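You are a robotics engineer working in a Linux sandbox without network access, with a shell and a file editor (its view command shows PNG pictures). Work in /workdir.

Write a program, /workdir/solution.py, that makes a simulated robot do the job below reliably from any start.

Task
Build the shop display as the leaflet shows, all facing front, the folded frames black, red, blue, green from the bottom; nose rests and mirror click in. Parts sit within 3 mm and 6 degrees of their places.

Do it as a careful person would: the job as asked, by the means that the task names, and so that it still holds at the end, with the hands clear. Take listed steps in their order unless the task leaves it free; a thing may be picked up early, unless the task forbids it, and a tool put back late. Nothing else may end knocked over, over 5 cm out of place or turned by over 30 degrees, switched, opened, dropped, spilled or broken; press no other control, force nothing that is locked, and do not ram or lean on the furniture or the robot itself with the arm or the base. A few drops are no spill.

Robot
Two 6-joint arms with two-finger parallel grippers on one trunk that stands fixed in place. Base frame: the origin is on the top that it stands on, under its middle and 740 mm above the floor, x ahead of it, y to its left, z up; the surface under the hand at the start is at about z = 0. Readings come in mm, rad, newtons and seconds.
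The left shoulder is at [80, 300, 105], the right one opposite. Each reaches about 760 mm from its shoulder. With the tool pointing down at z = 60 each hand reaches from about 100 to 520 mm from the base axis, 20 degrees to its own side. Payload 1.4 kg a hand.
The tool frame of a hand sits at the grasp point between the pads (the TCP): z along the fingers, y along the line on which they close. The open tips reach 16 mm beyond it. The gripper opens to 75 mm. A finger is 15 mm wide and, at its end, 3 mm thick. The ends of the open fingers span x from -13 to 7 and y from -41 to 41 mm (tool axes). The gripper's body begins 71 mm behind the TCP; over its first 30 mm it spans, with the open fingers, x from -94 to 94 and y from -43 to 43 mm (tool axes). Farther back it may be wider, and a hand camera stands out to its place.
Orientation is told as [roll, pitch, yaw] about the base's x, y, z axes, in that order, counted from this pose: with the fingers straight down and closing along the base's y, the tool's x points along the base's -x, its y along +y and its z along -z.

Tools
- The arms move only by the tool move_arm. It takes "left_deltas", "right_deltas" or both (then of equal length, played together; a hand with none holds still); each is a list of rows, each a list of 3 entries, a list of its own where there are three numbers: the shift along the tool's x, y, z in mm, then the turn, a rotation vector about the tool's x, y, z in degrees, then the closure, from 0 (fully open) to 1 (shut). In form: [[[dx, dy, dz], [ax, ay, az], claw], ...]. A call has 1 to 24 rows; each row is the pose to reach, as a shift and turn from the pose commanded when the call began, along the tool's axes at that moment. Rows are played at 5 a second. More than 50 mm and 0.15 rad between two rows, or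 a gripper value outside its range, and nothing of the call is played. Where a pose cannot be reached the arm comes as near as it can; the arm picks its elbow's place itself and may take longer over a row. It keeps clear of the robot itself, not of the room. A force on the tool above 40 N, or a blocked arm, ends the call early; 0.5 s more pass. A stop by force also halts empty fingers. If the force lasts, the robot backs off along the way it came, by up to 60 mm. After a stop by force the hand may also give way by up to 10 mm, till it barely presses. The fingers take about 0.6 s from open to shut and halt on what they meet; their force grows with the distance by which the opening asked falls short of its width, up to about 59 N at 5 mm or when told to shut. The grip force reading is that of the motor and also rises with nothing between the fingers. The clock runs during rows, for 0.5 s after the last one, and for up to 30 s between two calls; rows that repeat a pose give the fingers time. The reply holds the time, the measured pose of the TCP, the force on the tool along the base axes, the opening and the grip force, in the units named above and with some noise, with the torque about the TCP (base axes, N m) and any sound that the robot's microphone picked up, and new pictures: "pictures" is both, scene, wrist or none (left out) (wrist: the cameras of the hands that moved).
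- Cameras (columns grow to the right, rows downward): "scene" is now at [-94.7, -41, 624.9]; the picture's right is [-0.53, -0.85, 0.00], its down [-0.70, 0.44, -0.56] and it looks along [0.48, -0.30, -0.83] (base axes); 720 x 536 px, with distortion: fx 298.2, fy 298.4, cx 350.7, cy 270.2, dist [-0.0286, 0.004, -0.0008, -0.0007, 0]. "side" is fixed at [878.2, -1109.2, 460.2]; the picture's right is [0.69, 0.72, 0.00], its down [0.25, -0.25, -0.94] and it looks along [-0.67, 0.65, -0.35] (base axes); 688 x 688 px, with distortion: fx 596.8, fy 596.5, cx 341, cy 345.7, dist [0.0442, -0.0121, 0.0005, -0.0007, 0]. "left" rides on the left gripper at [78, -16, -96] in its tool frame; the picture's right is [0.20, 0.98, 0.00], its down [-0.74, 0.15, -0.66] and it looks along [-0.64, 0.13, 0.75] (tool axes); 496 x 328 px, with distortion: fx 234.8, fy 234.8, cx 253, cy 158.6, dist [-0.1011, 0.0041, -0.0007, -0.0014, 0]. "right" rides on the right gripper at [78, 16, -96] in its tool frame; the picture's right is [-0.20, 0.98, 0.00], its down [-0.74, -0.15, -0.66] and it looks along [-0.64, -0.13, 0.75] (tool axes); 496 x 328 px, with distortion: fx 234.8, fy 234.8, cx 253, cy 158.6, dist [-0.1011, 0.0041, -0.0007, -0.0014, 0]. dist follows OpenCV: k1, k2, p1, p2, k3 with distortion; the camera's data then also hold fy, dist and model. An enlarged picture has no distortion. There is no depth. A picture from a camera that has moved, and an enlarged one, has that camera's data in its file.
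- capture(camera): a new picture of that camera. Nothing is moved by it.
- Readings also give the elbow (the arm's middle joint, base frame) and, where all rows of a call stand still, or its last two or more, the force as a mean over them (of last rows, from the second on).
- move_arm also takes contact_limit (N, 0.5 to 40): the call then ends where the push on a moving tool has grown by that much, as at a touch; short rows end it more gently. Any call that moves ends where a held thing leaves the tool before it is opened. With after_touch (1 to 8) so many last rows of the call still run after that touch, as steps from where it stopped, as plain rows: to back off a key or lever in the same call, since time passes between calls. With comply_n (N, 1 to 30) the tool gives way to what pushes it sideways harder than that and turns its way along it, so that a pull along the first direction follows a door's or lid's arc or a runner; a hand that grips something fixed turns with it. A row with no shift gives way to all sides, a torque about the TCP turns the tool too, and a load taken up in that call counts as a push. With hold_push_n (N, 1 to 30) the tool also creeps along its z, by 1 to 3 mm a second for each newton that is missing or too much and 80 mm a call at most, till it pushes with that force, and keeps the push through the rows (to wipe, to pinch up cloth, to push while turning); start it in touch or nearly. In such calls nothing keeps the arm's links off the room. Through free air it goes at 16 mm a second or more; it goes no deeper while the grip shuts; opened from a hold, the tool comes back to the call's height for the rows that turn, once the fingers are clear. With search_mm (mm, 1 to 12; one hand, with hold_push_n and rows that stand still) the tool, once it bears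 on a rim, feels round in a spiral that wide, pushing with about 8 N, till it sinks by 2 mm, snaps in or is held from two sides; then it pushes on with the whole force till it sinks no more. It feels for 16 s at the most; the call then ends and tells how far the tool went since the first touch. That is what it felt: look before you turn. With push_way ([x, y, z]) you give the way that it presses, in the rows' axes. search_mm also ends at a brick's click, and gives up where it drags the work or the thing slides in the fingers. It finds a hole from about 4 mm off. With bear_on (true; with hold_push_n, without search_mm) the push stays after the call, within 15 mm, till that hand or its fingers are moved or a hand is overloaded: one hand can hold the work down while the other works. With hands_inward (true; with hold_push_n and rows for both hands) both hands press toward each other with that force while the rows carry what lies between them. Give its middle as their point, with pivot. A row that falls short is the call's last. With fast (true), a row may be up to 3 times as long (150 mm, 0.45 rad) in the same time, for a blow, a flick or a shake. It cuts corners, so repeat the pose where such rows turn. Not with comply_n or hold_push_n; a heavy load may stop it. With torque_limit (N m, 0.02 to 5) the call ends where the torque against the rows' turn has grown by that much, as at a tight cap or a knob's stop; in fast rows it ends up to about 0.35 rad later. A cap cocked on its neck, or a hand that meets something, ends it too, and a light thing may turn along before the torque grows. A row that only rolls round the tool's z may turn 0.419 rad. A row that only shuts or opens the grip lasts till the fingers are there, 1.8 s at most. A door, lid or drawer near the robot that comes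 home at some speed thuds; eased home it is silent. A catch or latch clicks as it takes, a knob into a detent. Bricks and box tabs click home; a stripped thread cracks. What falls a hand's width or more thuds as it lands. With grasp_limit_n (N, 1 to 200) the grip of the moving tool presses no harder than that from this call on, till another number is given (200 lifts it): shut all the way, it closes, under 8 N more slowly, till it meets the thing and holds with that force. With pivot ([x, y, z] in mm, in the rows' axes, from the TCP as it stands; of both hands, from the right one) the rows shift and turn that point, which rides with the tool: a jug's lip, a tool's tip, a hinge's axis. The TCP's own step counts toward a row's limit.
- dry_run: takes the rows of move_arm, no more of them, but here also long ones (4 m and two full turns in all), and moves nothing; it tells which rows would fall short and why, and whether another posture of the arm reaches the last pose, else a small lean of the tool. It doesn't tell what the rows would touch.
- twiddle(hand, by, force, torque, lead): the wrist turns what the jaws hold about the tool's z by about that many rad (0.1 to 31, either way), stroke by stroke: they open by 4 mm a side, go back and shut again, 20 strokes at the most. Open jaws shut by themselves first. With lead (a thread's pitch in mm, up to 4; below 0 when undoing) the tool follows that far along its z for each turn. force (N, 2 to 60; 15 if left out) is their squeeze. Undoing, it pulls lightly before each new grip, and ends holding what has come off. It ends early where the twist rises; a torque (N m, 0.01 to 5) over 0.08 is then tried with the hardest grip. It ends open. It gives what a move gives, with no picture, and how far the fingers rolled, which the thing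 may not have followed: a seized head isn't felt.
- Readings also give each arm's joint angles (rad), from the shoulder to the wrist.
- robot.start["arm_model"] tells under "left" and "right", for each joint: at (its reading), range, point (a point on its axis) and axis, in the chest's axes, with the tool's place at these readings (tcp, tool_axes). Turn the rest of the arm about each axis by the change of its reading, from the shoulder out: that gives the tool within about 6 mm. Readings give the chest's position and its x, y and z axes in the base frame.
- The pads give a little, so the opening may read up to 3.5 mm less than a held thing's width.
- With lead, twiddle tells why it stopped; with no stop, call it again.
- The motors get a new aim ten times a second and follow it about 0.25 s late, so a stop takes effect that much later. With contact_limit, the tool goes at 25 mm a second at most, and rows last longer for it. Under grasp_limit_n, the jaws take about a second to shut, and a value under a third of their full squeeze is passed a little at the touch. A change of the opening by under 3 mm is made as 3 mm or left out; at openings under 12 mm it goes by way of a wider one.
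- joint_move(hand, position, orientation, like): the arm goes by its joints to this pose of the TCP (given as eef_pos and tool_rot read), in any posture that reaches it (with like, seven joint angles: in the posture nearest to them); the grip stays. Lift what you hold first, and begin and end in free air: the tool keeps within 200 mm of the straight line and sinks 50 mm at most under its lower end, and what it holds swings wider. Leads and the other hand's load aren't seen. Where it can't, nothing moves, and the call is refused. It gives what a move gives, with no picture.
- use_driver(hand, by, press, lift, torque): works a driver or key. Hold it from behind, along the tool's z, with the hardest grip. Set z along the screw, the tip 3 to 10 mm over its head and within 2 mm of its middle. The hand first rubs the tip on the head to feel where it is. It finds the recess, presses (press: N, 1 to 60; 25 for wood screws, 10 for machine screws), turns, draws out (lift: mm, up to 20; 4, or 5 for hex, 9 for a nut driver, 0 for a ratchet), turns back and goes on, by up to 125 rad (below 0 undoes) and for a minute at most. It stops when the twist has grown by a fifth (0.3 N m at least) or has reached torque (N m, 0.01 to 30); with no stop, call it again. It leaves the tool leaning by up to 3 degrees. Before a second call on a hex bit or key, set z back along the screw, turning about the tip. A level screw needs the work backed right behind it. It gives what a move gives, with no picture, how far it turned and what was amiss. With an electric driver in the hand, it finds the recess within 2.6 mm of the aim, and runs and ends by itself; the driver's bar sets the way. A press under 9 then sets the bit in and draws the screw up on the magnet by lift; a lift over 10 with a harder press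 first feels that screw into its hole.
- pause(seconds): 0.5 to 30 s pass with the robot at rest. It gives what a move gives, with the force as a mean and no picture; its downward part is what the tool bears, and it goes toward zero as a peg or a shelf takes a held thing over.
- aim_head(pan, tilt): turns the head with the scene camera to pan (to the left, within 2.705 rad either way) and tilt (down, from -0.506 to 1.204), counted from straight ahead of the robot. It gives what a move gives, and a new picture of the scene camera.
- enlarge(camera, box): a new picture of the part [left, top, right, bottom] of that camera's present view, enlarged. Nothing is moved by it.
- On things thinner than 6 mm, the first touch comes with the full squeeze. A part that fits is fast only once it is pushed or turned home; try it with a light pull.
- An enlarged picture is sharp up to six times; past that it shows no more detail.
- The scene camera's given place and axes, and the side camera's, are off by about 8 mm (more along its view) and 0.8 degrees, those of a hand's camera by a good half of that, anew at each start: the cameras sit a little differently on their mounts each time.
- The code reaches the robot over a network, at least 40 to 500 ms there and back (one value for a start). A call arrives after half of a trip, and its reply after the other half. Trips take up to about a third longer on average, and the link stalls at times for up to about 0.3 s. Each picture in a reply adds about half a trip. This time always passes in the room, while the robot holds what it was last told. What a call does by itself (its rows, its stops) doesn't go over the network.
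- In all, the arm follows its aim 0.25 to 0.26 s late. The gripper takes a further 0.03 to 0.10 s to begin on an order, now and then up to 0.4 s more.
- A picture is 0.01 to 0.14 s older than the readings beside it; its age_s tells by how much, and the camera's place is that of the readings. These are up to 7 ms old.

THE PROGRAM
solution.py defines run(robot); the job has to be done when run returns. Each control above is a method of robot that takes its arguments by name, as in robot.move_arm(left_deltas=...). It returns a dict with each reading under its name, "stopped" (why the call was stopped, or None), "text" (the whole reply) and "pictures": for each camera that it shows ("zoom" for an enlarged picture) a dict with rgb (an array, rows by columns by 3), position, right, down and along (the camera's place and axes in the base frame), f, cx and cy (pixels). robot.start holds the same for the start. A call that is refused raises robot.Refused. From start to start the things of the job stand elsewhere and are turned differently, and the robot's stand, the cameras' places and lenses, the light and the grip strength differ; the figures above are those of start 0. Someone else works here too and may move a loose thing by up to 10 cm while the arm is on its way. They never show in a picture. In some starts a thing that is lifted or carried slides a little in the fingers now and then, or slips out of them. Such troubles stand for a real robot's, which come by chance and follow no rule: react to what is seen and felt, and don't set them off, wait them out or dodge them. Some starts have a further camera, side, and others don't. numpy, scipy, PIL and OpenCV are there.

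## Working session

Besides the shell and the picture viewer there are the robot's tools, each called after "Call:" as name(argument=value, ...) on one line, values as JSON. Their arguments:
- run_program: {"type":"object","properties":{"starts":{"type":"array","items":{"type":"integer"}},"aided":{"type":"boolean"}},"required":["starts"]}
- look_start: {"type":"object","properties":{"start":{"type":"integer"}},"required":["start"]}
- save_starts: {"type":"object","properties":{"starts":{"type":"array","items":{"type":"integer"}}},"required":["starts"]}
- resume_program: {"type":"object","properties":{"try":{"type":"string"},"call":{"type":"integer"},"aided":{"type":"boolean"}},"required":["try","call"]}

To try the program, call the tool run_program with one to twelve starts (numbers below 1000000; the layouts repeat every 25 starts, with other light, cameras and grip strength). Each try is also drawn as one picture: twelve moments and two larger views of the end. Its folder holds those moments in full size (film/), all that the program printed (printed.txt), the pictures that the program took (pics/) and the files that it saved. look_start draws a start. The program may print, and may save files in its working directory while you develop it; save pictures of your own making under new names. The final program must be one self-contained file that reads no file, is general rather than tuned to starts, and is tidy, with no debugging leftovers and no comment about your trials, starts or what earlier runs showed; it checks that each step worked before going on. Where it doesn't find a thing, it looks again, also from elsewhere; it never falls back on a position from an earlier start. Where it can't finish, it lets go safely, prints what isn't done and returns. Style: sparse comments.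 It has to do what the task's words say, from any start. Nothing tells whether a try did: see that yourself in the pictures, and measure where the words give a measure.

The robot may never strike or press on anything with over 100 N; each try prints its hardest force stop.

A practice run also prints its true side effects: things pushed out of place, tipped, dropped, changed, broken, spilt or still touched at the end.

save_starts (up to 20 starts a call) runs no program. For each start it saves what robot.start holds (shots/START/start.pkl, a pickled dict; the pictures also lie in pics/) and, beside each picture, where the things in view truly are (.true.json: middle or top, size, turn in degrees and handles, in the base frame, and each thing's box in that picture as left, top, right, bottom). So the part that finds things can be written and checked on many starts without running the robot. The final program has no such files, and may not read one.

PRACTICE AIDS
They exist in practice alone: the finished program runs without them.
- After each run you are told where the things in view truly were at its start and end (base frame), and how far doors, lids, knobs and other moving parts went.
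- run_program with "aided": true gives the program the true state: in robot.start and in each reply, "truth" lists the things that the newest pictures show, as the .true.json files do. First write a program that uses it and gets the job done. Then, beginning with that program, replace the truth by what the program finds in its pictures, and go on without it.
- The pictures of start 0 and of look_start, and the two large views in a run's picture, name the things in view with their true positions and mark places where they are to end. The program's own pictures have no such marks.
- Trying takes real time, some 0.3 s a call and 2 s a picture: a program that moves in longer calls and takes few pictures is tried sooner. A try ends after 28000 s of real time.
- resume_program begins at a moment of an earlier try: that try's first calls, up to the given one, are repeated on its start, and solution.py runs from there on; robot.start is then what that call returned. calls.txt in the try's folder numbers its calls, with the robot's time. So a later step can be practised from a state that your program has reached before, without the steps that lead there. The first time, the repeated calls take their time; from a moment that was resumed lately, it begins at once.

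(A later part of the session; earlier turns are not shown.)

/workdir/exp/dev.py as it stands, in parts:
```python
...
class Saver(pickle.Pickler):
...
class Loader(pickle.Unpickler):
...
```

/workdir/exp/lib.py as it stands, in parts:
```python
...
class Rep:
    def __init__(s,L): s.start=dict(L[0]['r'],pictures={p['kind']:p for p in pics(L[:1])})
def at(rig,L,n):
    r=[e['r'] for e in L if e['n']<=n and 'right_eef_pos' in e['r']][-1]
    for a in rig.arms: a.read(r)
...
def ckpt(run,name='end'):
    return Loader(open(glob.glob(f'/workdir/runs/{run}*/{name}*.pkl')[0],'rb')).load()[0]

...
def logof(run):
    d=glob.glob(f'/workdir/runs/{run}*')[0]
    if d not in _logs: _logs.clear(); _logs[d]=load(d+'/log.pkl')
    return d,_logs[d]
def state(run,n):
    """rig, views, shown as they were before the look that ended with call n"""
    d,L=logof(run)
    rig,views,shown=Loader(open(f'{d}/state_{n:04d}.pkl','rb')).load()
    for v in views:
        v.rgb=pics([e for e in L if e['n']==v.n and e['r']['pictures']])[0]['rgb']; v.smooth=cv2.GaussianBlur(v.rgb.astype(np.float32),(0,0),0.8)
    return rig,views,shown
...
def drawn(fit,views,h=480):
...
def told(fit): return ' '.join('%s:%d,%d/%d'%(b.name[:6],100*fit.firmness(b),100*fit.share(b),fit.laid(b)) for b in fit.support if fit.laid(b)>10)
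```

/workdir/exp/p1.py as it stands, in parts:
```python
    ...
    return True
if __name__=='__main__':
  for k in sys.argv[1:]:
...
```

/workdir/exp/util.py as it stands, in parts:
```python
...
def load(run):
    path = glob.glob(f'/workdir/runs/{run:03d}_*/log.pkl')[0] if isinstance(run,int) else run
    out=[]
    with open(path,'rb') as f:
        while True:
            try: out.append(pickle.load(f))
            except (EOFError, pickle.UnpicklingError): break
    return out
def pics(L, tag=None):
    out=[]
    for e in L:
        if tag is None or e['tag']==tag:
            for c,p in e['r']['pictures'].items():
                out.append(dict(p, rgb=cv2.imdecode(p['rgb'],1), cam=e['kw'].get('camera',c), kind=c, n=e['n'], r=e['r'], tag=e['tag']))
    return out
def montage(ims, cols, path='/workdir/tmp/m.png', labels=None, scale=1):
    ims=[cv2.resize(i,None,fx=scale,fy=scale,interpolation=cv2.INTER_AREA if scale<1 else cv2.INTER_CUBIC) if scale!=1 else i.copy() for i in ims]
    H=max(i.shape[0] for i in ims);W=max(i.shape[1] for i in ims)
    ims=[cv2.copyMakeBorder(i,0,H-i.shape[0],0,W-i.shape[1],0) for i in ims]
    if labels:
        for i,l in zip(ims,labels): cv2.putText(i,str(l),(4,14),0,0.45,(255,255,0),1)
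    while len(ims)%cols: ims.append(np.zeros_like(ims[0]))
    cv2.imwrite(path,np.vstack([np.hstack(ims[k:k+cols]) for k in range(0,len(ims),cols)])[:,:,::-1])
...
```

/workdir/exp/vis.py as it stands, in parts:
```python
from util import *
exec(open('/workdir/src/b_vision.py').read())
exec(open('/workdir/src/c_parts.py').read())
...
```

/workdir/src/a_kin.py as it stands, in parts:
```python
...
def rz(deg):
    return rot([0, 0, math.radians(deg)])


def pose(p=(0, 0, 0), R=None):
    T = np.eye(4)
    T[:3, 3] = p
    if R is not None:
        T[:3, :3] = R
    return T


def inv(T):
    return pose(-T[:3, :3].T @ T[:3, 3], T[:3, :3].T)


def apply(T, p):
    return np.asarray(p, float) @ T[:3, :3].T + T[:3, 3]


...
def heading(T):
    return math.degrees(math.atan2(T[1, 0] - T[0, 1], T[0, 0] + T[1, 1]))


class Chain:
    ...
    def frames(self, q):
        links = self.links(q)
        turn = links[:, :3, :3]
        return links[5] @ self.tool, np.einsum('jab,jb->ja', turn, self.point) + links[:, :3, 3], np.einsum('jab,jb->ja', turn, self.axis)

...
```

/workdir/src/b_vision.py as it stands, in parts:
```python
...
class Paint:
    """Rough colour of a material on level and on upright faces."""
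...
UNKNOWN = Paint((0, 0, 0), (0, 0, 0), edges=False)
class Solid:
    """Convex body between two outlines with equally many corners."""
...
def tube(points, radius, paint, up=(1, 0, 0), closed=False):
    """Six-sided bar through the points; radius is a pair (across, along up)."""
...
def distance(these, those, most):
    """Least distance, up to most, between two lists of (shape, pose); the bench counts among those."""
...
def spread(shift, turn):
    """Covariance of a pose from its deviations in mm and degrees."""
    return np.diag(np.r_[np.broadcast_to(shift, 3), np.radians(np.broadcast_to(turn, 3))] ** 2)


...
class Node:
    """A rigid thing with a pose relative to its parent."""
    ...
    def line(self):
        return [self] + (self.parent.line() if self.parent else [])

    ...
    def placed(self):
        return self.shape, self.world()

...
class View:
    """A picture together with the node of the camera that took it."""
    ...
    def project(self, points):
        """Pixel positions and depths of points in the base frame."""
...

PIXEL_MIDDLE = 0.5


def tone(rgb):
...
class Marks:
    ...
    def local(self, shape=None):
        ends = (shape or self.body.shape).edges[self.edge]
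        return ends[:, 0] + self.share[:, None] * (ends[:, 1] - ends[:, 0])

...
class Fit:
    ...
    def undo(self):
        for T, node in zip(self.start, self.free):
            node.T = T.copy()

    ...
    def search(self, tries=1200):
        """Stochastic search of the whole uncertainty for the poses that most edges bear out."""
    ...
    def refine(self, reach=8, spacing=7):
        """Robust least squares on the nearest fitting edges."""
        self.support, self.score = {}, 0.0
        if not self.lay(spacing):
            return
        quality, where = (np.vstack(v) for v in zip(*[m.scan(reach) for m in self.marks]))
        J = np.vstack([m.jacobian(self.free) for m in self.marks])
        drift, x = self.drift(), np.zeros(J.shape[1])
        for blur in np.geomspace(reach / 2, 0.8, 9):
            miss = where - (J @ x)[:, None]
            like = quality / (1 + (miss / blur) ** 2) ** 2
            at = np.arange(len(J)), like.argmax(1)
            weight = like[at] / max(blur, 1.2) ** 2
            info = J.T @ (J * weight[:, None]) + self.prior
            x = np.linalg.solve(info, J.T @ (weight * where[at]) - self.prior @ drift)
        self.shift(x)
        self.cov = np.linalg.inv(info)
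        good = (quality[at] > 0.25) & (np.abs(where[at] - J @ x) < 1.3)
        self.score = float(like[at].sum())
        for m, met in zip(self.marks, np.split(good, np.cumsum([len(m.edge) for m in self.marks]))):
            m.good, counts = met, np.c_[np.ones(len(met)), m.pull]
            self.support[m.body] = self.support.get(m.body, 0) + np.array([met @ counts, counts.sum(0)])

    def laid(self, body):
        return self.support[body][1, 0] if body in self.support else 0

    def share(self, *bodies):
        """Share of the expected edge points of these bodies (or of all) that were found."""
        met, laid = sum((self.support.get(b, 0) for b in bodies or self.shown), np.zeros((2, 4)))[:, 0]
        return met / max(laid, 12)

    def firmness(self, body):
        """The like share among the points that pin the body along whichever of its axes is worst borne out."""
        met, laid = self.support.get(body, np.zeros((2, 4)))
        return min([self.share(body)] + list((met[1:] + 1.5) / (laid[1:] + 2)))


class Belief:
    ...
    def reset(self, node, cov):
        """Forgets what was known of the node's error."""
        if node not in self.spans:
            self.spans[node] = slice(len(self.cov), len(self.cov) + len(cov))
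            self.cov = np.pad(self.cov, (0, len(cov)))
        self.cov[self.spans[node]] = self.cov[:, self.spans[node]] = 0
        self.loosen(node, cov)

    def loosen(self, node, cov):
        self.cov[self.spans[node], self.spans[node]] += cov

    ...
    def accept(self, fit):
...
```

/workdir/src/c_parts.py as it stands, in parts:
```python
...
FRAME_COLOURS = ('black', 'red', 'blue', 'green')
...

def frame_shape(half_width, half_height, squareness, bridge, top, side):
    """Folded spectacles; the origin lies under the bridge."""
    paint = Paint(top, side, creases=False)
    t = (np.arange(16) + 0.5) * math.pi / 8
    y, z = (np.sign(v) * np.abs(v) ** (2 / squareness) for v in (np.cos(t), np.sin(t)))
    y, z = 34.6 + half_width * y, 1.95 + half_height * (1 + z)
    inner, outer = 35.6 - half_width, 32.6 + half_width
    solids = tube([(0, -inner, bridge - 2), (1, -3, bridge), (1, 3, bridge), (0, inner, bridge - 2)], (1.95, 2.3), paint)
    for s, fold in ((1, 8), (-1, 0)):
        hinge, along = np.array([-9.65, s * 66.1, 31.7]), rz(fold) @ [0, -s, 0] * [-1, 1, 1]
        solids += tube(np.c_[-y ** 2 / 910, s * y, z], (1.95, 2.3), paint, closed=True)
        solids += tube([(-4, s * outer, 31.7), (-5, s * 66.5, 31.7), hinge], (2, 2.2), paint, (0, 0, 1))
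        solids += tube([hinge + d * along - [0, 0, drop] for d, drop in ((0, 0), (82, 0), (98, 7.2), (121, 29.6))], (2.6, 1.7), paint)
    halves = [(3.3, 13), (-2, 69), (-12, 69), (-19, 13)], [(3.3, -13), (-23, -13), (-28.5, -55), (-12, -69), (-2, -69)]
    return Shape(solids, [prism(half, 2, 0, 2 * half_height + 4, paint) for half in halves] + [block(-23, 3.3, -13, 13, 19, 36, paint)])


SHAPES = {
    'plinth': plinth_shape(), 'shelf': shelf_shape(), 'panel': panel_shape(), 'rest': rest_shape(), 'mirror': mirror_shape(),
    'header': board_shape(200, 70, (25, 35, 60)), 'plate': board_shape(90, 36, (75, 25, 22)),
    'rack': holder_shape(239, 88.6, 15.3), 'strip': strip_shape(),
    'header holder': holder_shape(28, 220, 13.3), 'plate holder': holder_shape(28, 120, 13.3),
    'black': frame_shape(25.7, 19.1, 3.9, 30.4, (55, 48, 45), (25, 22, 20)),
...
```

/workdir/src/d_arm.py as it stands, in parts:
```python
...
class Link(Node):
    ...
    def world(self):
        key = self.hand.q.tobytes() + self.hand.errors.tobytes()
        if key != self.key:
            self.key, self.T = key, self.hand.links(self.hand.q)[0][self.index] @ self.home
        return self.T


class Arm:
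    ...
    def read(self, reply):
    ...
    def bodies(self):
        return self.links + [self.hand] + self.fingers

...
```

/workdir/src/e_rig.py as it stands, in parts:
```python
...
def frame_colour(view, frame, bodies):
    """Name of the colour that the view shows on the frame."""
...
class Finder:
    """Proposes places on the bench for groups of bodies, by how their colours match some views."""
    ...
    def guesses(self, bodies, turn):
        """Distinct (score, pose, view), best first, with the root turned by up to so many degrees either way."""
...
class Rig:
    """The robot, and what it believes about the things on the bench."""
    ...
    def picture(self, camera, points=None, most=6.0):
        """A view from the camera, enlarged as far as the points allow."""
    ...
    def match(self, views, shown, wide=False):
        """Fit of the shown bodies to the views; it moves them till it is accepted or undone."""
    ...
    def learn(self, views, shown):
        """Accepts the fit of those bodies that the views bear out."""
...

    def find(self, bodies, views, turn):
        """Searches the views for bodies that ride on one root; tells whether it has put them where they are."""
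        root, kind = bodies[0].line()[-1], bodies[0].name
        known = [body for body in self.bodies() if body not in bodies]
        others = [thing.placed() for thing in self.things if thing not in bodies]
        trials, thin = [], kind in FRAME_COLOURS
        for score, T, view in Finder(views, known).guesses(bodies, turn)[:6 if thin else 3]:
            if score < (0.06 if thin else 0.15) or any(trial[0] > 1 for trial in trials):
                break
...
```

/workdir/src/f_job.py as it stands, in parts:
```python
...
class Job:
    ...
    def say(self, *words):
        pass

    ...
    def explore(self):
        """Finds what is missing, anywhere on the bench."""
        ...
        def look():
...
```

View /workdir/tmp/m.png

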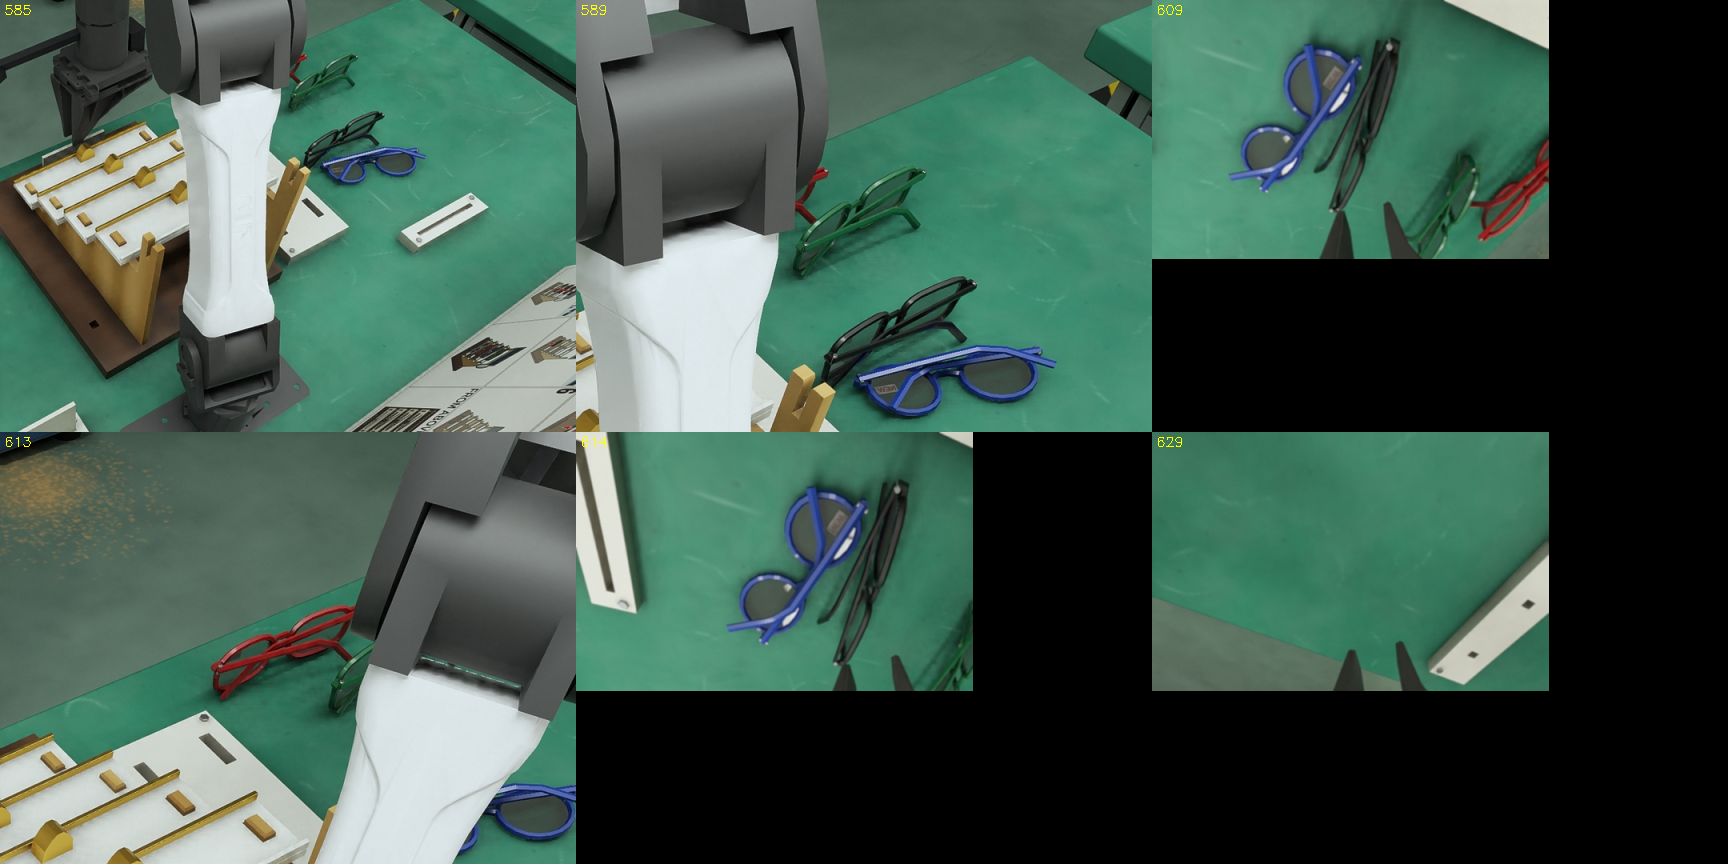

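```bash
cd /workdir/exp && cat > g1.py <<'E'
from lib import *
d,L=logof('032_start55')
job=ckpt('032_start55','ckpt_14'); rig=job.rig
at(rig,L,585)
P=pics([e for e in L if e['n'] in (589,)])
v=View(P[0],rig.head)
tr=[t for t in L[0]['r']['truth'] if 'frame' in t['name']]
for t in tr: print(t['name'],t['centre'],t['yaw'])
for t in tr:
    if t['centre'][0]>360 and t['centre'][0]<390:
        b=Node('green',SHAPES['green'],pose(t['centre'][:2]+[0],rz(t['yaw']-90))@pose([4.3,0,0]))
        rig.belief.reset(b,spread([5,5,.2],[.15,.15,4]))
        fit=rig.match([v],[b],wide=True)
        print(told(fit),frame_colour(v,b,fit.bodies),b.T[:3,3],heading(b.T))
        im=drawn(fit,[v],1072)
        uv=v.project(b.world()[:3,3])[0]*2
        u,w=uv.astype(int)
        cv2.imwrite('../tmp/m.png',cv2.resize(np.hstack([im[w-250:w+150,u-250:u+250],cv2.resize(v.rgb,None,fx=2,fy=2,interpolation=cv2.INTER_CUBIC)[w-250:w+150,u-250:u+250]]),None,fx=1.6,fy=1.6)[:,:,::-1])
E
python g1.py
```

```text
new square frame [273.0, -665.0, 21.0] 87.0
new oval frame [424.0, -660.0, 20.0] 89.0
new round frame [205.0, -673.0, 23.0] 74.0
new square frame [377.0, -720.0, 21.0] 98.0
green:44,45/159 green [ 382.75 -719.29    0.  ] 7.854810783268673
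```

View /workdir/tmp/m.png

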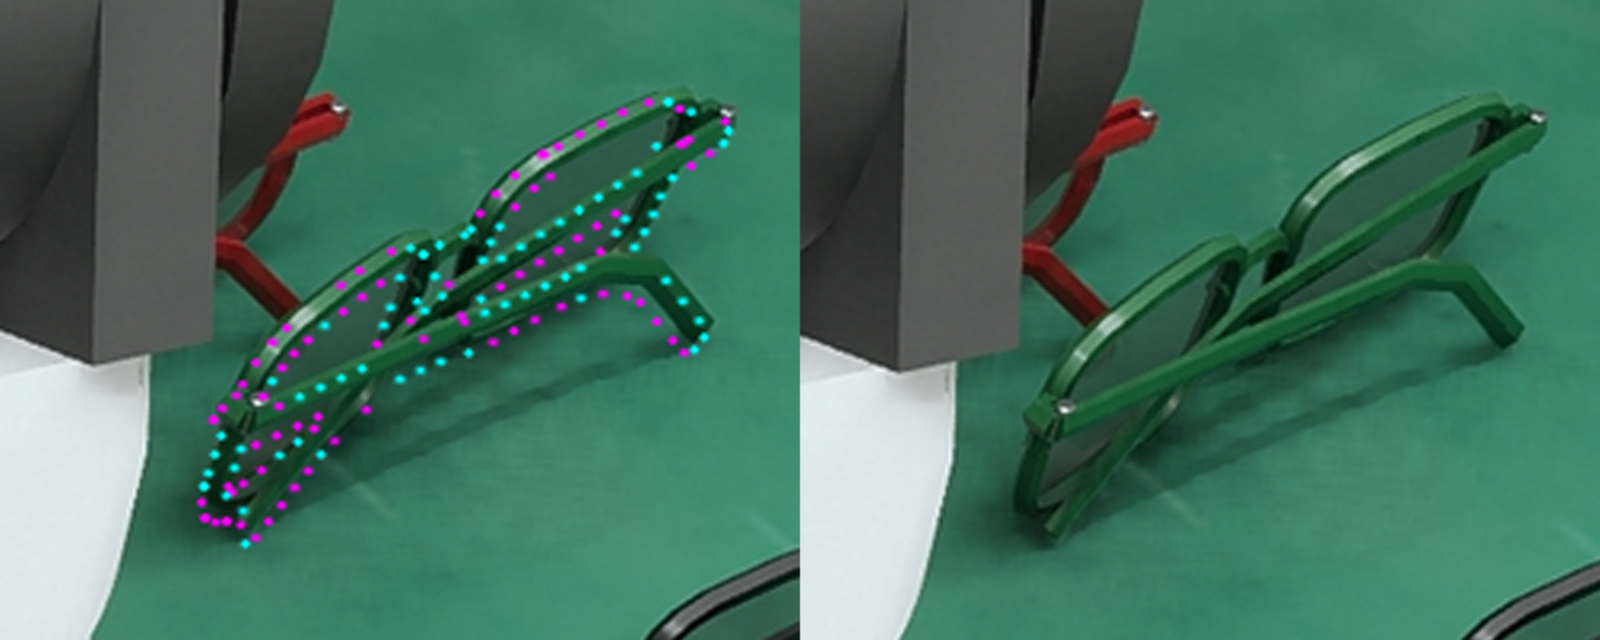

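```bash
cd /workdir && grep -l "green" runs/*/say.txt | while read f; do echo $f $(grep -c "look.*green" $f); done; grep -h "look.*green" runs/032_start28/say.txt | sed -e 's/\(rest\|shelf\|panel\|plinth\|rack\|plate \|plate\|header\|mirror\):[0-9]*\/[0-9]*//g' | cut -c1-120
```

```text
runs/014_start0/say.txt 0
runs/016_start0/say.txt 11
runs/021_start0/say.txt 20
runs/022_start0/say.txt 22
runs/023_start0/say.txt 21
runs/026_start0/say.txt 9
runs/027_start0/say.txt 7
runs/028_start26/say.txt 29
runs/028_start30/say.txt 9
runs/032_start28/say.txt 30
runs/032_start55/say.txt 0
526   look 1.0s   black:81/293 blue:77/313 red:69/273  green:50/156
533   look 1.0s   black:84/306 blue:79/304 red:73/256  green:37/179
537   look 0.9s   black:84/306 blue:81/305 red:73/256  green:41/186
562   look 1.6s   black:82/300 blue:78/312 red:73/255  green:32/175
566   look 1.0s   black:82/299 blue:80/312 red:77/253  green:46/181
572   look 0.9s   black:82/305 blue:79/301 red:79/259  green:53/185
581   look 0.9s   black:82/272 blue:78/302 red:79/277  green:66/138
588   look 1.0s   green:72/181 strip:83/97   
598   look 1.0s    green:63/217 strip:83/90  
603   look 0.3s strip:94/89    green:60/108
608   look 0.3s strip:93/89    green:67/119
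615   look 0.4s strip:96/109   green:62/111
623   look 0.4s strip:94/94   green:68/107  
628   look 0.4s strip:89/45   green:62/109 
698   look 0.4s strip:92/198   green:25/28
702   look 0.2s strip:92/198   green:35/32
709   look 0.4s strip:93/233   green:13/40
714   look 1.3s        green:67/79 
721   look 1.4s        green:79/52 
725   look 1.2s        green:81/48 
911   look 1.1s    green:59/337 strip:84/254     black:49/16 blue:81/34 red:82/19
916   look 2.0s    green:63/378 strip:82/188     blue:72/25 red:78/22 black:25/11
926   look 1.1s    green:62/496 strip:81/162     black:61/13 blue:82/17 red:81/23
933   look 2.4s             black:63/87 blue:78/281 red:73/215 green:44/545 
937   look 2.4s             black:63/86 blue:80/283 red:72/215 green:39/545 
942   look 2.4s            black:54/76 blue:82/312 red:69/211 green:54/552 
948   look 4.6s            black:64/76 blue:83/310 red:69/214 green:51/524 
958   look 2.4s            black:66/70 blue:82/303 red:71/213 green:49/557 
962   look 2.4s            black:66/70 blue:81/300 red:74/209 green:49/559 
975   look 2.3s             black:63/122 blue:82/292 red:73/216 green:47/390
```

```bash
cd /workdir/exp && cat > g2.py <<'E'
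from lib import *
import re,sys,time
SET=[]
for run in ('027','028_start26','028_start30','032_start28'):
    d=glob.glob(f'/workdir/runs/{run}*')[0]
    ns=[int(l.split()[0]) for l in open(d+'/say.txt') if 'look' in l and re.search(r'green:\d+/\d\d\d',l)]
    for n in ns[::2]:
        rig,views,shown=state(run,n)
        fit=rig.learn(views,shown)
        SET.append((run,n,rig,views,shown))
    print(run,len(ns))
d,L=logof('032_start55')
for n in (589,595,601,609):
    rig=ckpt('032_start55','ckpt_14').rig; at(rig,L,n)
    v=View(pics([e for e in L if e['n']==n])[0],rig.head if n<609 else rig.right.camera)
    b=Node('green',SHAPES['green'],pose([382.75,-719.29,0],rz(7.85))); rig.things.append(b)
    rig.belief.reset(b,spread([2,2,.2],[.15,.15,2]))
    fit=rig.match([v],[b],wide=True); rig.belief.accept(fit)
    SET.append(('55',n,rig,[v],[b]))
class S2(Saver):
    def persistent_id(s,o):
        if isinstance(o,np.ndarray): return None
        return Saver.persistent_id(s,o)
for s in SET:
    for v in s[3]: v.smooth=None
    for v in s[2].wide.values(): v.smooth=v.rgb=None
S2(open('../tmp/frames.pkl','wb')).dump(SET)
E
time python g2.py; ls -la ../tmp/frames.pkl
```

```text
027 3
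028_start26 18
028_start30 6
032_start28 24
-rw-r--r-- 1 agent agent 77953578 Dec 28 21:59 ../tmp/frames.pkl
real	0m39.212s
user	1m5.007s
sys	0m0.869s
```

```bash
cd /workdir/exp && cat > g3.py <<'E'
from lib import *
import sys
src=open('../src/c_parts.py').read()
def variant(lens=None,green=((45, 112, 55), (18, 55, 28))):
    s=src[src.index('def frame_shape'):src.index('SHAPES =')]
    if lens is not None:
        s=s.replace("        solids += tube([(-4, s","        solids.append(Solid(*(np.c_[dx-(y[::1]-34.6)*69/910-1.5, s * y, z] for dx in (-0.5,0.5)), LENS))\n        solids += tube([(-4, s")
    g=dict(globals(),LENS=lens); exec(s,g); f=g['frame_shape']
    SHAPES.update({'black': f(25.7, 19.1, 3.9, 30.4, (55, 48, 45), (25, 22, 20)),
    'red': f(26.1, 17.5, 2.75, 28, (185, 35, 28), (100, 20, 15)),
    'blue': f(24.7, 21, 2.1, 33, (50, 62, 150), (20, 25, 85)),
    'green': f(25.7, 19.1, 3.9, 30.4, *green)})
def data():
    SET=Loader(open('../tmp/frames.pkl','rb')).load()
    for s in SET:
        for v in s[3]: v.smooth=cv2.GaussianBlur(v.rgb.astype(np.float32),(0,0),0.8)
    return SET
def test(name,detail=False):
    R={c:[] for c in FRAME_COLOURS}; W=[]
    for run,n,rig,views,shown in data():
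        fr=[b for b in shown if b.name in FRAME_COLOURS]
        fit=rig.belief.fit(views,rig.bodies(),fr); fit.refine(4); fit.undo()
        for b in fr:
            if fit.laid(b)>80: R[b.name].append(fit.firmness(b))
        g=[b for b in fr if b.name=='green'][0]
        if detail: print(run,n,told(fit))
        if g.parent is None or g.parent.name=='rest':
            g.T=g.T@pose([-14,9,0],rz(8)); rig.belief.reset(g,spread(.7,.7))
            fit=rig.belief.fit(views,rig.bodies(),[g]); fit.free=[g]; fit.start=[g.T.copy()]; fit.prior=np.linalg.inv(spread([2,2,.2],[.2,.2,1])); fit.refine(8); fit.refine(4); W.append(fit.firmness(g))
    print(name,' '.join('%s %s'%(c,np.percentile(v,[0,10,50]).round(2)) for c,v in R.items()),'wrong',np.percentile(W,[50,90,100]).round(2),flush=True)
if __name__=='__main__':
    test('as is',True)
    variant(UNKNOWN); test('unknown lens')
    variant(Paint((58,85,72),(58,85,72),creases=False)); test('painted lens')
E
time python g3.py
```

```text
027 692 green:69,80/118
027 729 green:49,73/118
028_start26 550 green:73,79/100 black:78,86/121 blue:86,87/254
028_start26 586 red:39,65/245 black:83,86/215 blue:79,85/49 green:56,63/200
028_start26 618 black:81,83/392 blue:83,88/236 green:58,70/265
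028_start26 631 black:78,83/391 blue:81,87/257 green:60,74/216
028_start26 845 red:69,88/521 green:67,73/417 black:43,43/37
028_start26 859 red:83,91/487 green:69,69/401 black:65,65/20
028_start26 989 green:56,71/353 red:74,78/23
028_start26 1004 red:83,84/230 black:56,67/185 blue:82,90/372 green:74,84/528
028_start26 1015 red:86,87/231 black:62,68/171 blue:82,91/381 green:54,80/484
028_start30 775 blue:83,84/228 black:69,91/247 green:67,69/132
028_start30 791 blue:79,81/245 green:75,77/123 black:79,90/166
028_start30 894 green:55,64/142 blue:66,93/239
032_start28 526 black:84,85/292 blue:79,81/313 red:69,82/275 green:50,74/156
032_start28 537 black:83,84/305 blue:81,82/305 red:77,81/257 green:41,65/184
032_start28 566 black:81,84/298 blue:79,82/311 red:75,84/254 green:43,70/177
032_start28 581 black:80,82/270 blue:79,82/302 red:75,81/280 green:66,83/140
032_start28 598 green:58,64/216
032_start28 608 green:65,67/119
032_start28 623 green:67,73/107
032_start28 911 green:56,66/340 black:49,50/16 blue:79,88/34 red:84,94/19
032_start28 926 green:62,70/497 black:61,69/13 blue:82,88/17 red:77,78/23
032_start28 937 black:59,71/88 blue:83,87/281 red:68,82/215 green:38,45/539
032_start28 948 black:59,73/76 blue:79,89/311 red:74,85/214 green:54,84/524
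032_start28 962 black:65,75/70 blue:81,88/302 red:77,85/208 green:47,79/562
55 589 green:51,54/148
55 595 green:50,53/148
55 601 green:51,54/148
55 609 green:46,46/99
as is black [0.56 0.6  0.79] red [0.39 0.68 0.75] blue [0.66 0.79 0.81] green [0.39 0.46 0.56] wrong [0.12 0.2  0.22]
unknown lens black [0.69 0.72 0.78] red [0.39 0.62 0.74] blue [0.66 0.72 0.78] green [0.38 0.46 0.57] wrong [0.1  0.16 0.23]
painted lens black [0.66 0.69 0.79] red [0.39 0.65 0.72] blue [0.66 0.73 0.79] green [0.39 0.48 0.58] wrong [0.1  0.18 0.2 ]
real	0m24.341s
user	0m47.266s
sys	0m0.315s
```

```bash
cd /workdir/exp && cat > g4.py <<'E'
from g3 import *
ims=[]
for run,n,rig,views,shown in data():
    if (run,n) not in (('032_start28',537),('032_start28',566),('032_start28',598),('032_start28',937),('032_start28',962),('55',609),('028_start26',586),('028_start30',894)): continue
    fr=[b for b in shown if b.name=='green']
    fit=rig.belief.fit(views,rig.bodies(),fr); fit.refine(4)
    m=max(fit.marks,key=lambda m:len(m.edge)); v=m.view
    uv=m.uv; c=(uv.min(0)+uv.max(0))/2; h=np.ptp(uv,axis=0).max()*0.58; s=420/(2*h)
    M=np.array([[s,0,210-s*c[0]],[0,s,210-s*c[1]]])
    im=cv2.warpAffine(v.rgb,M,(420,420),flags=cv2.INTER_CUBIC)
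    for p,g in zip(v.project(apply(m.body.world(),m.local()))[0],m.good):
        cv2.circle(im,tuple(np.round((M@np.r_[p,1])*16).astype(int).tolist()),20,(0,255,255) if g else (255,0,255),-1,cv2.LINE_AA,4)
    cv2.putText(im,'%s %d %s %s'%(run[-7:],n,told(fit),v.camera.name),(3,14),0,.45,(255,255,0)); ims.append(im)
    print(run,n,fit.support[fr[0]].round(0).tolist())
montage(ims,4)
E
python g4.py
```

```text
028_start26 586 [[126.0, 69.0, 20.0, 49.0], [200.0, 105.0, 27.0, 88.0]]
028_start30 894 [[91.0, 63.0, 12.0, 18.0], [142.0, 96.0, 16.0, 33.0]]
032_start28 537 [[120.0, 109.0, 5.0, 6.0], [184.0, 159.0, 10.0, 16.0]]
032_start28 566 [[125.0, 115.0, 6.0, 5.0], [177.0, 155.0, 10.0, 14.0]]
032_start28 598 [[140.0, 120.0, 10.0, 11.0], [216.0, 183.0, 18.0, 17.0]]
032_start28 937 [[245.0, 184.0, 11.0, 54.0], [539.0, 417.0, 30.0, 97.0]]
032_start28 962 [[455.0, 358.0, 16.0, 81.0], [562.0, 433.0, 32.0, 99.0]]
55 609 [[46.0, 32.0, 7.0, 10.0], [99.0, 70.0, 11.0, 22.0]]
```

View /workdir/tmp/m.png

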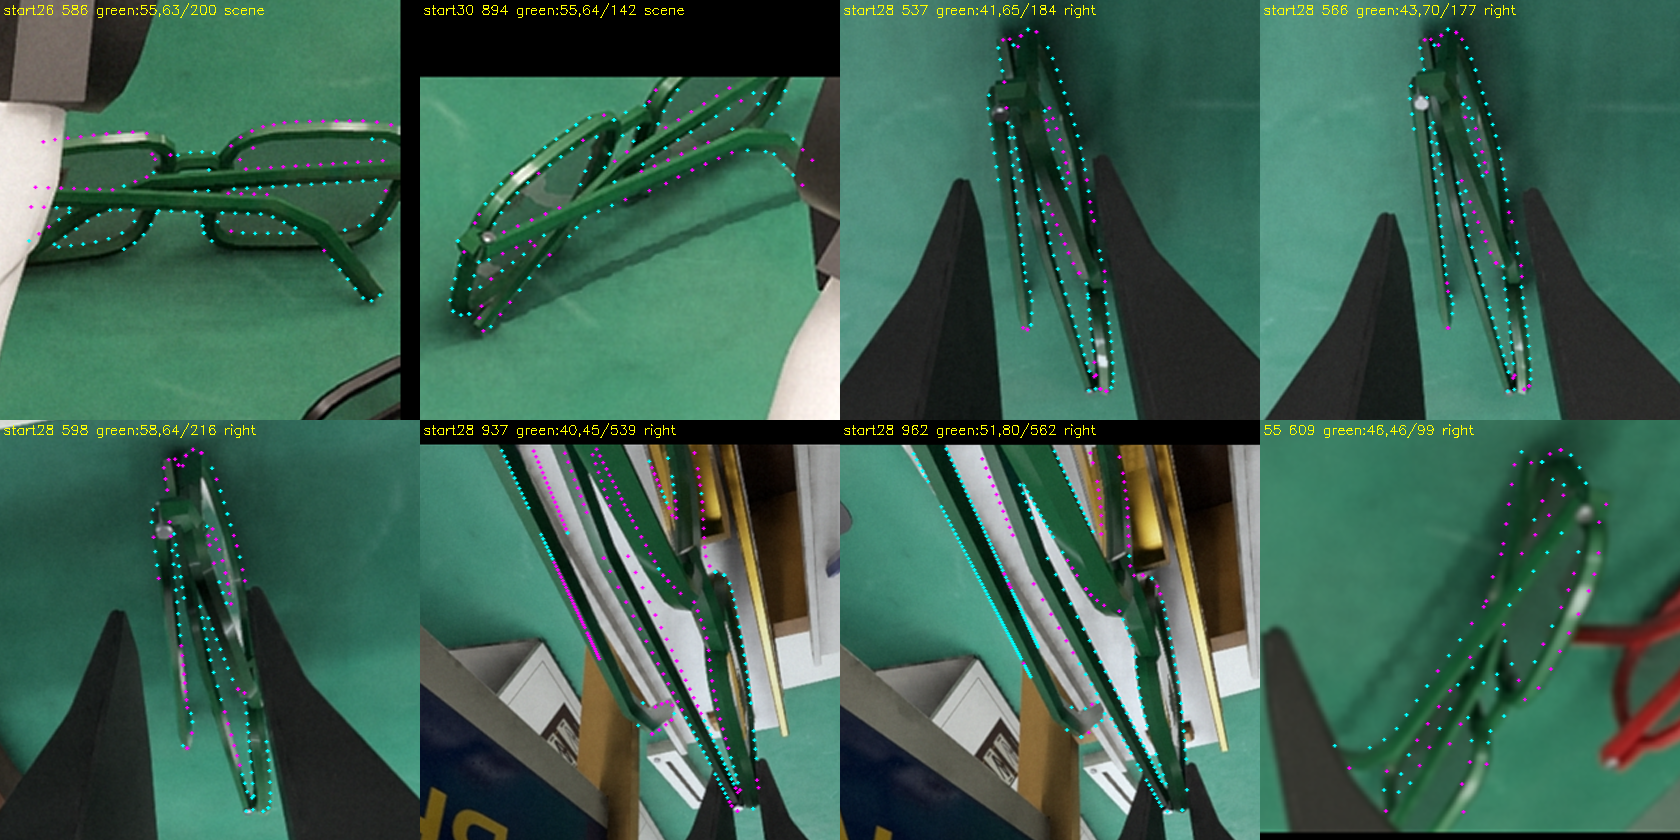

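```bash
cd /workdir/exp && cat > replay.py <<'E'
from lib import *
class Done(Exception): pass
class Replay:
    class Refused(Exception): pass
    def __init__(s,L,n,last=10**9): s.L={e['n']:e for e in L if e['name']!='aims'}; s.n=n; s.last=last
    def __getattr__(s,name):
        def call(**kw):
            s.n+=1
            if s.n>s.last or s.n not in s.L: raise Done
            e=s.L[s.n]
            if e['name']!=name or (name=='enlarge' and np.abs(np.subtract(kw['box'],e['kw']['box'])).max()>3): print('DIVERGED',s.n,name,kw.get('box'),e['name'],e['kw'].get('box')); raise Done
            return dict(e['r'],pictures={c:dict(p,rgb=cv2.imdecode(p['rgb'],1)) for c,p in e['r']['pictures'].items()})
        return call
def resume(run,k,last=10**9):
    d,L=logof(run); f=glob.glob(d+'/ckpt_%02d_*'%k)[0]
    job,first,n=Loader(open(f,'rb')).load(); job.rig.robot=Replay(L,n,last); return job
E
cat > g5.py <<'E'
from replay import *
job=resume('032_start55',14,760)
_m=Rig.match
def match(s,views,shown,wide=False):
    fit=_m(s,views,shown,wide); b=shown[0]
    if b.name=='green': print(s.robot.n,views[0].camera.name,told(fit),b.T[:2,3],'%.0f'%heading(b.T),frame_colour(views[0],b,fit.bodies),flush=True)
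    return fit
Rig.match=match
try: job.explore()
except Done: pass
E
time python g5.py
```

```text
601 scene green:47,50/146 [ 385.64 -722.3 ] 7 green
602 scene green:22,22/170 [ 245.01 -675.78] 7 black
603 scene green:23,24/143 [ 392.97 -746.22] 15 green
604 scene green:18,18/182 [ 235.91 -674.68] -35 black
605 scene green:10,13/154 [ 235.03 -706.58] -17 black
606 scene green:23,23/136 [ 251.19 -645.2 ] -16 black
620 right green:8,8/145 [ 239.31 -645.65] -1 black
621 right green:14,14/174 [ 256.26 -664.63] -25 black
622 right green:16,16/158 [ 238.33 -712.3 ] -27 black
623 right green:12,12/99 [ 248.11 -730.02] -3 green
624 right green:16,16/93 [ 412.74 -762.98] 35 green
625 right green:17,18/111 [ 385.04 -780.16] -7 green
639 scene green:48,52/146 [ 385.64 -722.32] 7 green
640 scene green:20,20/169 [ 244.95 -676.12] 7 black
641 scene green:22,25/143 [ 392.97 -746.2 ] 15 green
642 scene green:17,18/183 [ 235.23 -674.48] -36 black
643 scene green:12,14/157 [ 235.05 -706.02] -17 black
644 scene green:19,22/135 [ 251.11 -645.51] -16 black
658 right green:15,15/138 [ 251.77 -653.06] 21 black
659 right green:17,17/152 [ 238.84 -711.06] -13 black
660 right green:13,20/141 [ 248.85 -695.46] -11 blue
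661 right green:11,15/163 [ 257.71 -659.89] -21 black
662 right green:11,12/147 [ 394.25 -789.02] 4 green
663 right green:13,13/223 [ 372.97 -759.25] -33 green
676 right green:39,40/145 [ 259.61 -680.65] -12 black
677 right green:49,50/128 [ 386.61 -721.06] 7 green
678 right green:26,26/64 [ 401.55 -750.15] 20 green
679 scene green:9,9/127 [ 240.78 -676.32] 15 black
680 right green:20,21/106 [ 391.97 -765.75] 8 green
681 right green:31,31/172 [ 272.94 -644.26] -11 black
694 scene green:21,21/55 [ 228.1  -598.36] 23 black
695 scene green:19,19/76 [ 249.   -607.42] -26 black
696 scene green:22,22/79 [ 247.25 -586.18] -6 black
697 scene green:13,13/67 [ 242.4  -640.61] 11 black
698 scene green:18,18/96 [ 258.13 -610.01] 13 black
699 scene green:18,18/53 [ 261.14 -651.06] 34 black
712 scene green:4,4/273 [ 77.95 106.16] -33 green
713 scene green:8,8/242 [66.79 58.53] 32 black
714 scene green:11,14/257 [68.57 18.38] 12 black
715 scene green:12,12/56 [ 475.47 -254.66] -16 black
716 scene green:8,8/59 [ 444.8  -304.26] -19 green
717 scene green:7,14/102 [ 443.47 -262.15] -2 black
727 scene green:4,5/347 [78.66 19.77] -152 black
728 scene green:7,7/230 [115.19  91.84] -74 green
729 scene green:3,3/261 [ 85.1  108.07] 132 green
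730 scene green:4,4/263 [ 73.83 103.36] -30 green
731 scene green:10,10/217 [90.24 78.18] 86 black
732 scene green:5,5/246 [106.35  88.57] 96 black
746 right green:14,14/107 [ 245.89 -712.88] -12 black
747 right green:12,12/147 [ 240.27 -649.09] 3 black
748 right green:26,27/145 [ 384.11 -722.52] 10 green
749 right green:17,17/134 [ 389.6  -726.77] -13 green
750 right green:19,19/176 [ 253.54 -660.37] -16 black
751 right green:25,25/52 [ 265.85 -711.06] -162 black
real	1m5.673s
user	1m22.985s
sys	0m0.863s
```

```bash
cd /workdir && python - <<'E'
s=open('src/b_vision.py').read()
old="""            m.good, counts = met, np.c_[np.ones(len(met)), m.pull]
"""
new="""            plain = np.clip(np.linalg.norm(m.contrast, axis=1) / PLAIN, 0, 1) ** 2
            m.good, counts = met, np.c_[np.ones(len(met)), m.pull] * np.maximum(met, plain)[:, None]
"""
assert old in s
s=s.replace(old,new).replace("PIXEL_MIDDLE = 0.5\n","PIXEL_MIDDLE = 0.5\nPLAIN = 0.9\n")
s=s.replace("list((met[1:] + 1.5) / (laid[1:] + 2))","list(1.25 * (met[1:] + 1.2) / (laid[1:] + 2))")
open('src/b_vision.py','w').write(s)
E
cd exp && cat > g6.py <<'E'
import lib
from g3 import *
for p in (0.01,0.7,0.9,1.2):
    lib.PLAIN=p; test(str(p),p==0.9)
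E
python g6.py
```

```text
0.01 black [0.67 0.69 0.84] red [0.47 0.81 0.85] blue [0.78 0.81 0.88] green [0.45 0.52 0.67] wrong [0.12 0.2  0.22]
0.7 black [0.67 0.69 0.84] red [0.47 0.81 0.85] blue [0.78 0.82 0.88] green [0.47 0.61 0.71] wrong [0.15 0.23 0.26]
027 692 green:85,85/111
027 729 green:63,78/110
028_start26 550 green:92,92/85 black:87,87/120 blue:89,89/248
028_start26 586 red:47,65/245 black:87,87/214 blue:86,86/48 green:82,82/154
028_start26 618 black:83,83/390 blue:90,90/228 green:81,81/229
028_start26 631 black:83,83/388 blue:89,89/250 green:85,85/189
028_start26 845 red:85,88/521 green:78,78/389 black:43,43/37
028_start26 859 red:91,91/487 green:74,74/375 black:65,65/20
028_start26 989 green:77,78/322 red:78,78/23
028_start26 1004 red:85,85/229 black:67,67/184 blue:90,90/371 green:85,85/520
028_start26 1015 red:87,87/230 black:68,68/170 blue:91,91/380 green:68,81/479
028_start30 775 blue:87,87/219 black:83,91/246 green:82,82/111
028_start30 791 blue:84,84/237 green:84,84/112 black:91,91/164
028_start30 894 green:74,74/121 blue:84,94/235
032_start28 526 black:85,85/291 blue:86,86/294 red:82,82/275 green:66,82/141
032_start28 537 black:84,84/304 blue:87,87/288 red:81,81/257 green:69,76/156
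032_start28 566 black:84,84/297 blue:86,86/296 red:84,84/254 green:69,81/152
032_start28 581 black:83,83/269 blue:86,86/286 red:81,81/280 green:91,91/128
032_start28 598 green:71,71/195
032_start28 608 green:80,80/98
032_start28 623 green:84,84/93
032_start28 911 green:74,74/306 black:50,50/16 blue:89,89/33 red:94,94/19
032_start28 926 green:79,79/440 black:67,69/13 blue:90,90/16 red:78,78/23
032_start28 937 black:71,71/87 blue:88,88/280 red:82,82/214 green:48,48/508
032_start28 948 black:71,73/75 blue:89,89/310 red:85,85/213 green:67,85/521
032_start28 962 black:75,75/69 blue:88,88/301 red:85,85/207 green:58,79/560
55 589 green:67,67/118
55 595 green:67,67/116
55 601 green:68,68/117
55 609 green:58,58/78
0.9 black [0.67 0.69 0.84] red [0.47 0.81 0.85] blue [0.84 0.85 0.88] green [0.48 0.66 0.75] wrong [0.18 0.25 0.29]
1.2 black [0.68 0.7  0.85] red [0.47 0.81 0.85] blue [0.88 0.88 0.91] green [0.51 0.68 0.83] wrong [0.22 0.34 0.4 ]
```

```bash
cd /workdir && cp -r src old/src_032 && python - <<'E'
s=open('src/b_vision.py').read()
s=s.replace("PLAIN = 0.9\n","PLAIN = 0.85\n")
open('src/b_vision.py','w').write(s)

s=open('src/e_rig.py').read()
old=s[s.index("    def find(self, bodies, views, turn):"):]
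new='''    def find(self, bodies, views, upset):
        """Searches the views for bodies that ride on one root; tells whether it has put them where they are.

        Things that may be upset are sought at any turn, and also propped up on others.
        """
        root, kind = bodies[0].line()[-1], bodies[0].name
        known = [body for body in self.bodies() if body not in bodies]
        others = [thing.placed() for thing in self.things if thing not in bodies]
        trials, thin = [], kind in FRAME_COLOURS
        stances = [spread([5, 5, 0.2], [0.15, 0.15, 4]), spread([8, 8, 9], [5, 5, 4])][:1 + upset]
        for score, T, view in Finder(views, known).guesses(bodies, 180 if upset else 35)[:6 if thin or upset else 3]:
            if score < (0.06 if thin else 0.15) or any(trial[0] > 1 for trial in trials):
                break
            if thin or upset:
                view = self.picture(view.camera, apply(T, bodies[0].shape.hull.corners * 1.2), 4)
            for propped, stance in enumerate(stances):
                root.T = T
                self.belief.reset(root, stance)
                fit = self.match([view], bodies, wide=True)
                clear = distance([(body.shape, pose([0, 0, 3]) @ body.world()) for body in bodies], others, 1) > (-6 if thin or upset else 0)
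                if fit.share() > (0.52 if thin else 0.6) and clear and (not thin or frame_colour(view, bodies[0], fit.bodies) == kind):
                    trials.append((fit.share() + score / 2 + 0.2 * thin - 0.05 * propped, T, view, stance))
                fit.undo()
        if trials:
            _, root.T, view, stance = max(trials, key=lambda trial: trial[0])
            self.belief.reset(root, stance)
            rough = self.match([view], bodies, wide=True)
            found = [node.T for node in rough.free]
            rough.undo()
            self.belief.loosen(root, spread([60, 60, 0], [0, 0, 20]))
            fit = self.belief.fit([view], rough.bodies, bodies)
            for node, T in zip(fit.free, found):
                node.T = T
            fit.refine(4)
            self.belief.accept(fit)
        return bool(trials)
'''
s=s.replace(old,new)
open('src/e_rig.py','w').write(s)
E
cd exp; tail -30 ../runs/032_start52/say.txt | cut -c1-200;  python - <<'E'
from lib import *
d,L=logof('032_start52')
for e in L:
    if 150<=e['n']<=200 and e['name']!='aims': print(e['n'],e['name'],e['kw'].get('camera',''),end='; ')
E
```

```text
91 lowered [0.7 -1.9 -0.4 | -0.2 -0.3 -0.1] [1.1 0.6 0.7]
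95   look 0.8s plinth:93/343 rack:93/109 panel:91/230 panel:90/202 shelf:85/139 shelf:86/33 shelf:77/83 shelf:78/90 header:79/31
95 haul 15 gone 0.34 [ 269.35 -320.37   -0.22] -3.79 [-0.1 -0.4 -0.3 | 0.2 0.0 0.0] 
99   look 0.7s plinth:91/341 rack:93/108 panel:89/233 panel:91/200 shelf:79/140 shelf:84/29 shelf:74/82 shelf:77/89 header:79/29
99 haul 17.50 gone 0.25 [ 269.38 -320.55   -0.23] -3.73 [0.1 -0.2 -0.4 | 0.2 0.0 -0.1] 
103   look 0.7s plinth:91/341 rack:93/108 panel:92/237 panel:93/200 shelf:82/140 shelf:84/29 shelf:76/82 shelf:77/89 header:79/29
103 haul 20.00 gone 0.24 [ 269.37 -320.76   -0.25] -3.70 [0.0 -0.3 -0.4 | 0.2 -0.0 -0.1] 
107   look 0.7s plinth:90/339 rack:92/103 panel:92/239 panel:93/205 shelf:85/137 shelf:84/29 shelf:77/82 shelf:79/89 header:79/27
107 haul 22.50 gone 1.59 [ 270.41 -321.67   -0.26] -3.43 [0.2 -0.1 -0.3 | 0.4 -0.4 0.0] 
111   look 1.3s plinth:84/352 rack:91/79 panel:87/291 shelf:84/114 shelf:84/22 shelf:79/80 shelf:79/85 panel:7/314
111 haul 24.70 gone 23.37 [ 288.13 -335.53   -0.26] -1.30 [2.5 3.0 -3.7 | 2.7 -4.6 0.6] 
115   look 1.2s plinth:87/342 rack:87/105 panel:94/256 shelf:84/82 shelf:87/16 shelf:75/76 shelf:78/82 panel:32/260
115 haul 22.20 gone 13.96 [ 297.31 -341.88   -0.25] 1.53 [1.0 1.2 -3.5 | 1.5 -3.0 0.5] 
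121   look 0.5s plinth:85/135 rack:78/135 panel:89/191 panel:91/249
121 seated panel [0.2 -0.5 -0.6 | -0.1 -0.1 0.1] 1.00 
121 == 4 install shelf 0
121 plan shelf 6.66 [413.97 -51.13  -0.08]
128   look 0.4s strip:92/119 shelf:95/460 shelf:81/185 shelf:84/491 rest:73/13
133   look 0.4s strip:92/109 shelf:95/427 shelf:88/154 shelf:84/601
139 grasp shelf [0.4 0.3 0.2 | 0.4 0.5 -0.2]
140 closed 43.20
144   look 0.4s strip:92/110 shelf:80/387 shelf:76/144 shelf:85/564 rest:73/13
144 held [-0.2 0.9 -0.4 | 0.4 0.3 -0.1]
145 trouble the right arm was stopped: stopped in row 6 (right hand): the held thing left the tool; the commanded pose is now the measured one
246 trouble could not find: shelf
343 trouble could not find: shelf
440 trouble could not find: shelf
537 trouble could not find: shelf
634 trouble could not find: shelf
634 note GAVE UP
150 move_arm ; 151 enlarge scene; 152 enlarge scene; 153 enlarge scene; 154 move_arm ; 155 pause ; 156 enlarge right; 157 enlarge scene; 158 enlarge scene; 159 enlarge scene; 160 move_arm ; 161 move_arm ; 162 pause ; 163 enlarge right; 164 enlarge scene; 165 enlarge scene; 166 enlarge scene; 167 move_arm ; 168 move_arm ; 169 pause ; 170 enlarge right; 171 enlarge scene; 172 enlarge scene; 173 enlarge scene; 174 move_arm ; 175 move_arm ; 176 pause ; 177 enlarge right; 178 enlarge scene; 179 enlarge scene; 180 enlarge scene; 181 move_arm ; 182 pause ; 183 enlarge right; 184 enlarge scene; 185 enlarge scene; 186 enlarge scene; 187 move_arm ; 188 pause ; 189 enlarge right; 190 enlarge scene; 191 enlarge scene; 192 enlarge scene; 193 move_arm ; 194 pause ; 195 enlarge right; 196 enlarge scene; 197 enlarge scene; 198 enlarge scene; 199 enlarge scene; 200 enlarge scene; 
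```

```bash
cd /workdir && for d in runs/03[0-2]*; do echo "$d: $(awk '/ haul /{printf "%s:%s ", $3, $5}' $d/say.txt)"; done; grep -n "make_room" -A3 src/f_job.py | head -5
```

```text
runs/030_start27: 6.00:[-0.1 7.00:[-0.2 8.00:[-0.0 9.00:[-0.1 10.00:[0.2 11.00:[0.1 12.00:[0.2 13.00:[0.1 14.00:[0.1 15.00:[0.4 16.00:[0.6 17.00:[0.9 18.00:[1.1 19.00:[22.1 18.00:[1.7 19.00:[-0.3 20.00:[-0.1 21.00:[0.1 22.00:[-0.1 23.00:[0.1 24.00:[0.1 
runs/030_start34: 6.00:[-0.3 7.00:[0.2 8.00:[-0.0 9.00:[0.0 10.00:[0.1 11.00:[0.0 12.00:[0.1 13.00:[-0.2 14.00:[0.4 15.00:[0.3 16.00:[0.8 17.00:[0.9 18.00:[1.1 19.00:[37.6 18.00:[-16.2 17.00:[25.5 16.00:[-7.5 16.00:[-0.7 17.00:[-19.2 16.00:[18.4 15.00:[1.3 16.00:[-17.3 15.00:[0.3 16.00:[29.7 15.00:[-6.9 15.00:[-0.7 16.00:[-13.1 
runs/031_start27: 10:0.41 12.00:0.31 14.00:0.11 16.00:0.82 18.00:0.80 20.00:1.11 21.96:19.41 19.96:12.44 
runs/032_start28: 
runs/032_start29: 15:0.31 17.50:0.05 20.00:0.18 22.50:3.30 23.85:18.52 21.35:18.99 
runs/032_start52: 15:0.34 17.50:0.25 20.00:0.24 22.50:1.59 24.70:23.37 22.20:13.96 
runs/032_start55: 15:0.29 17.50:0.25 20.00:3.14 21.43:11.62 18.93:6.82 18.52:5.84 
414:    def make_room(self, arm, seat):
415-        """Tugs the plinth along, by the panel just set into it, if the top shelf would come too near the shoulder."""
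416-        base, force = self.plinth.parent, 15
417-        home, yaw = base.T[:3, 3].copy(), heading(base.T)
--
```

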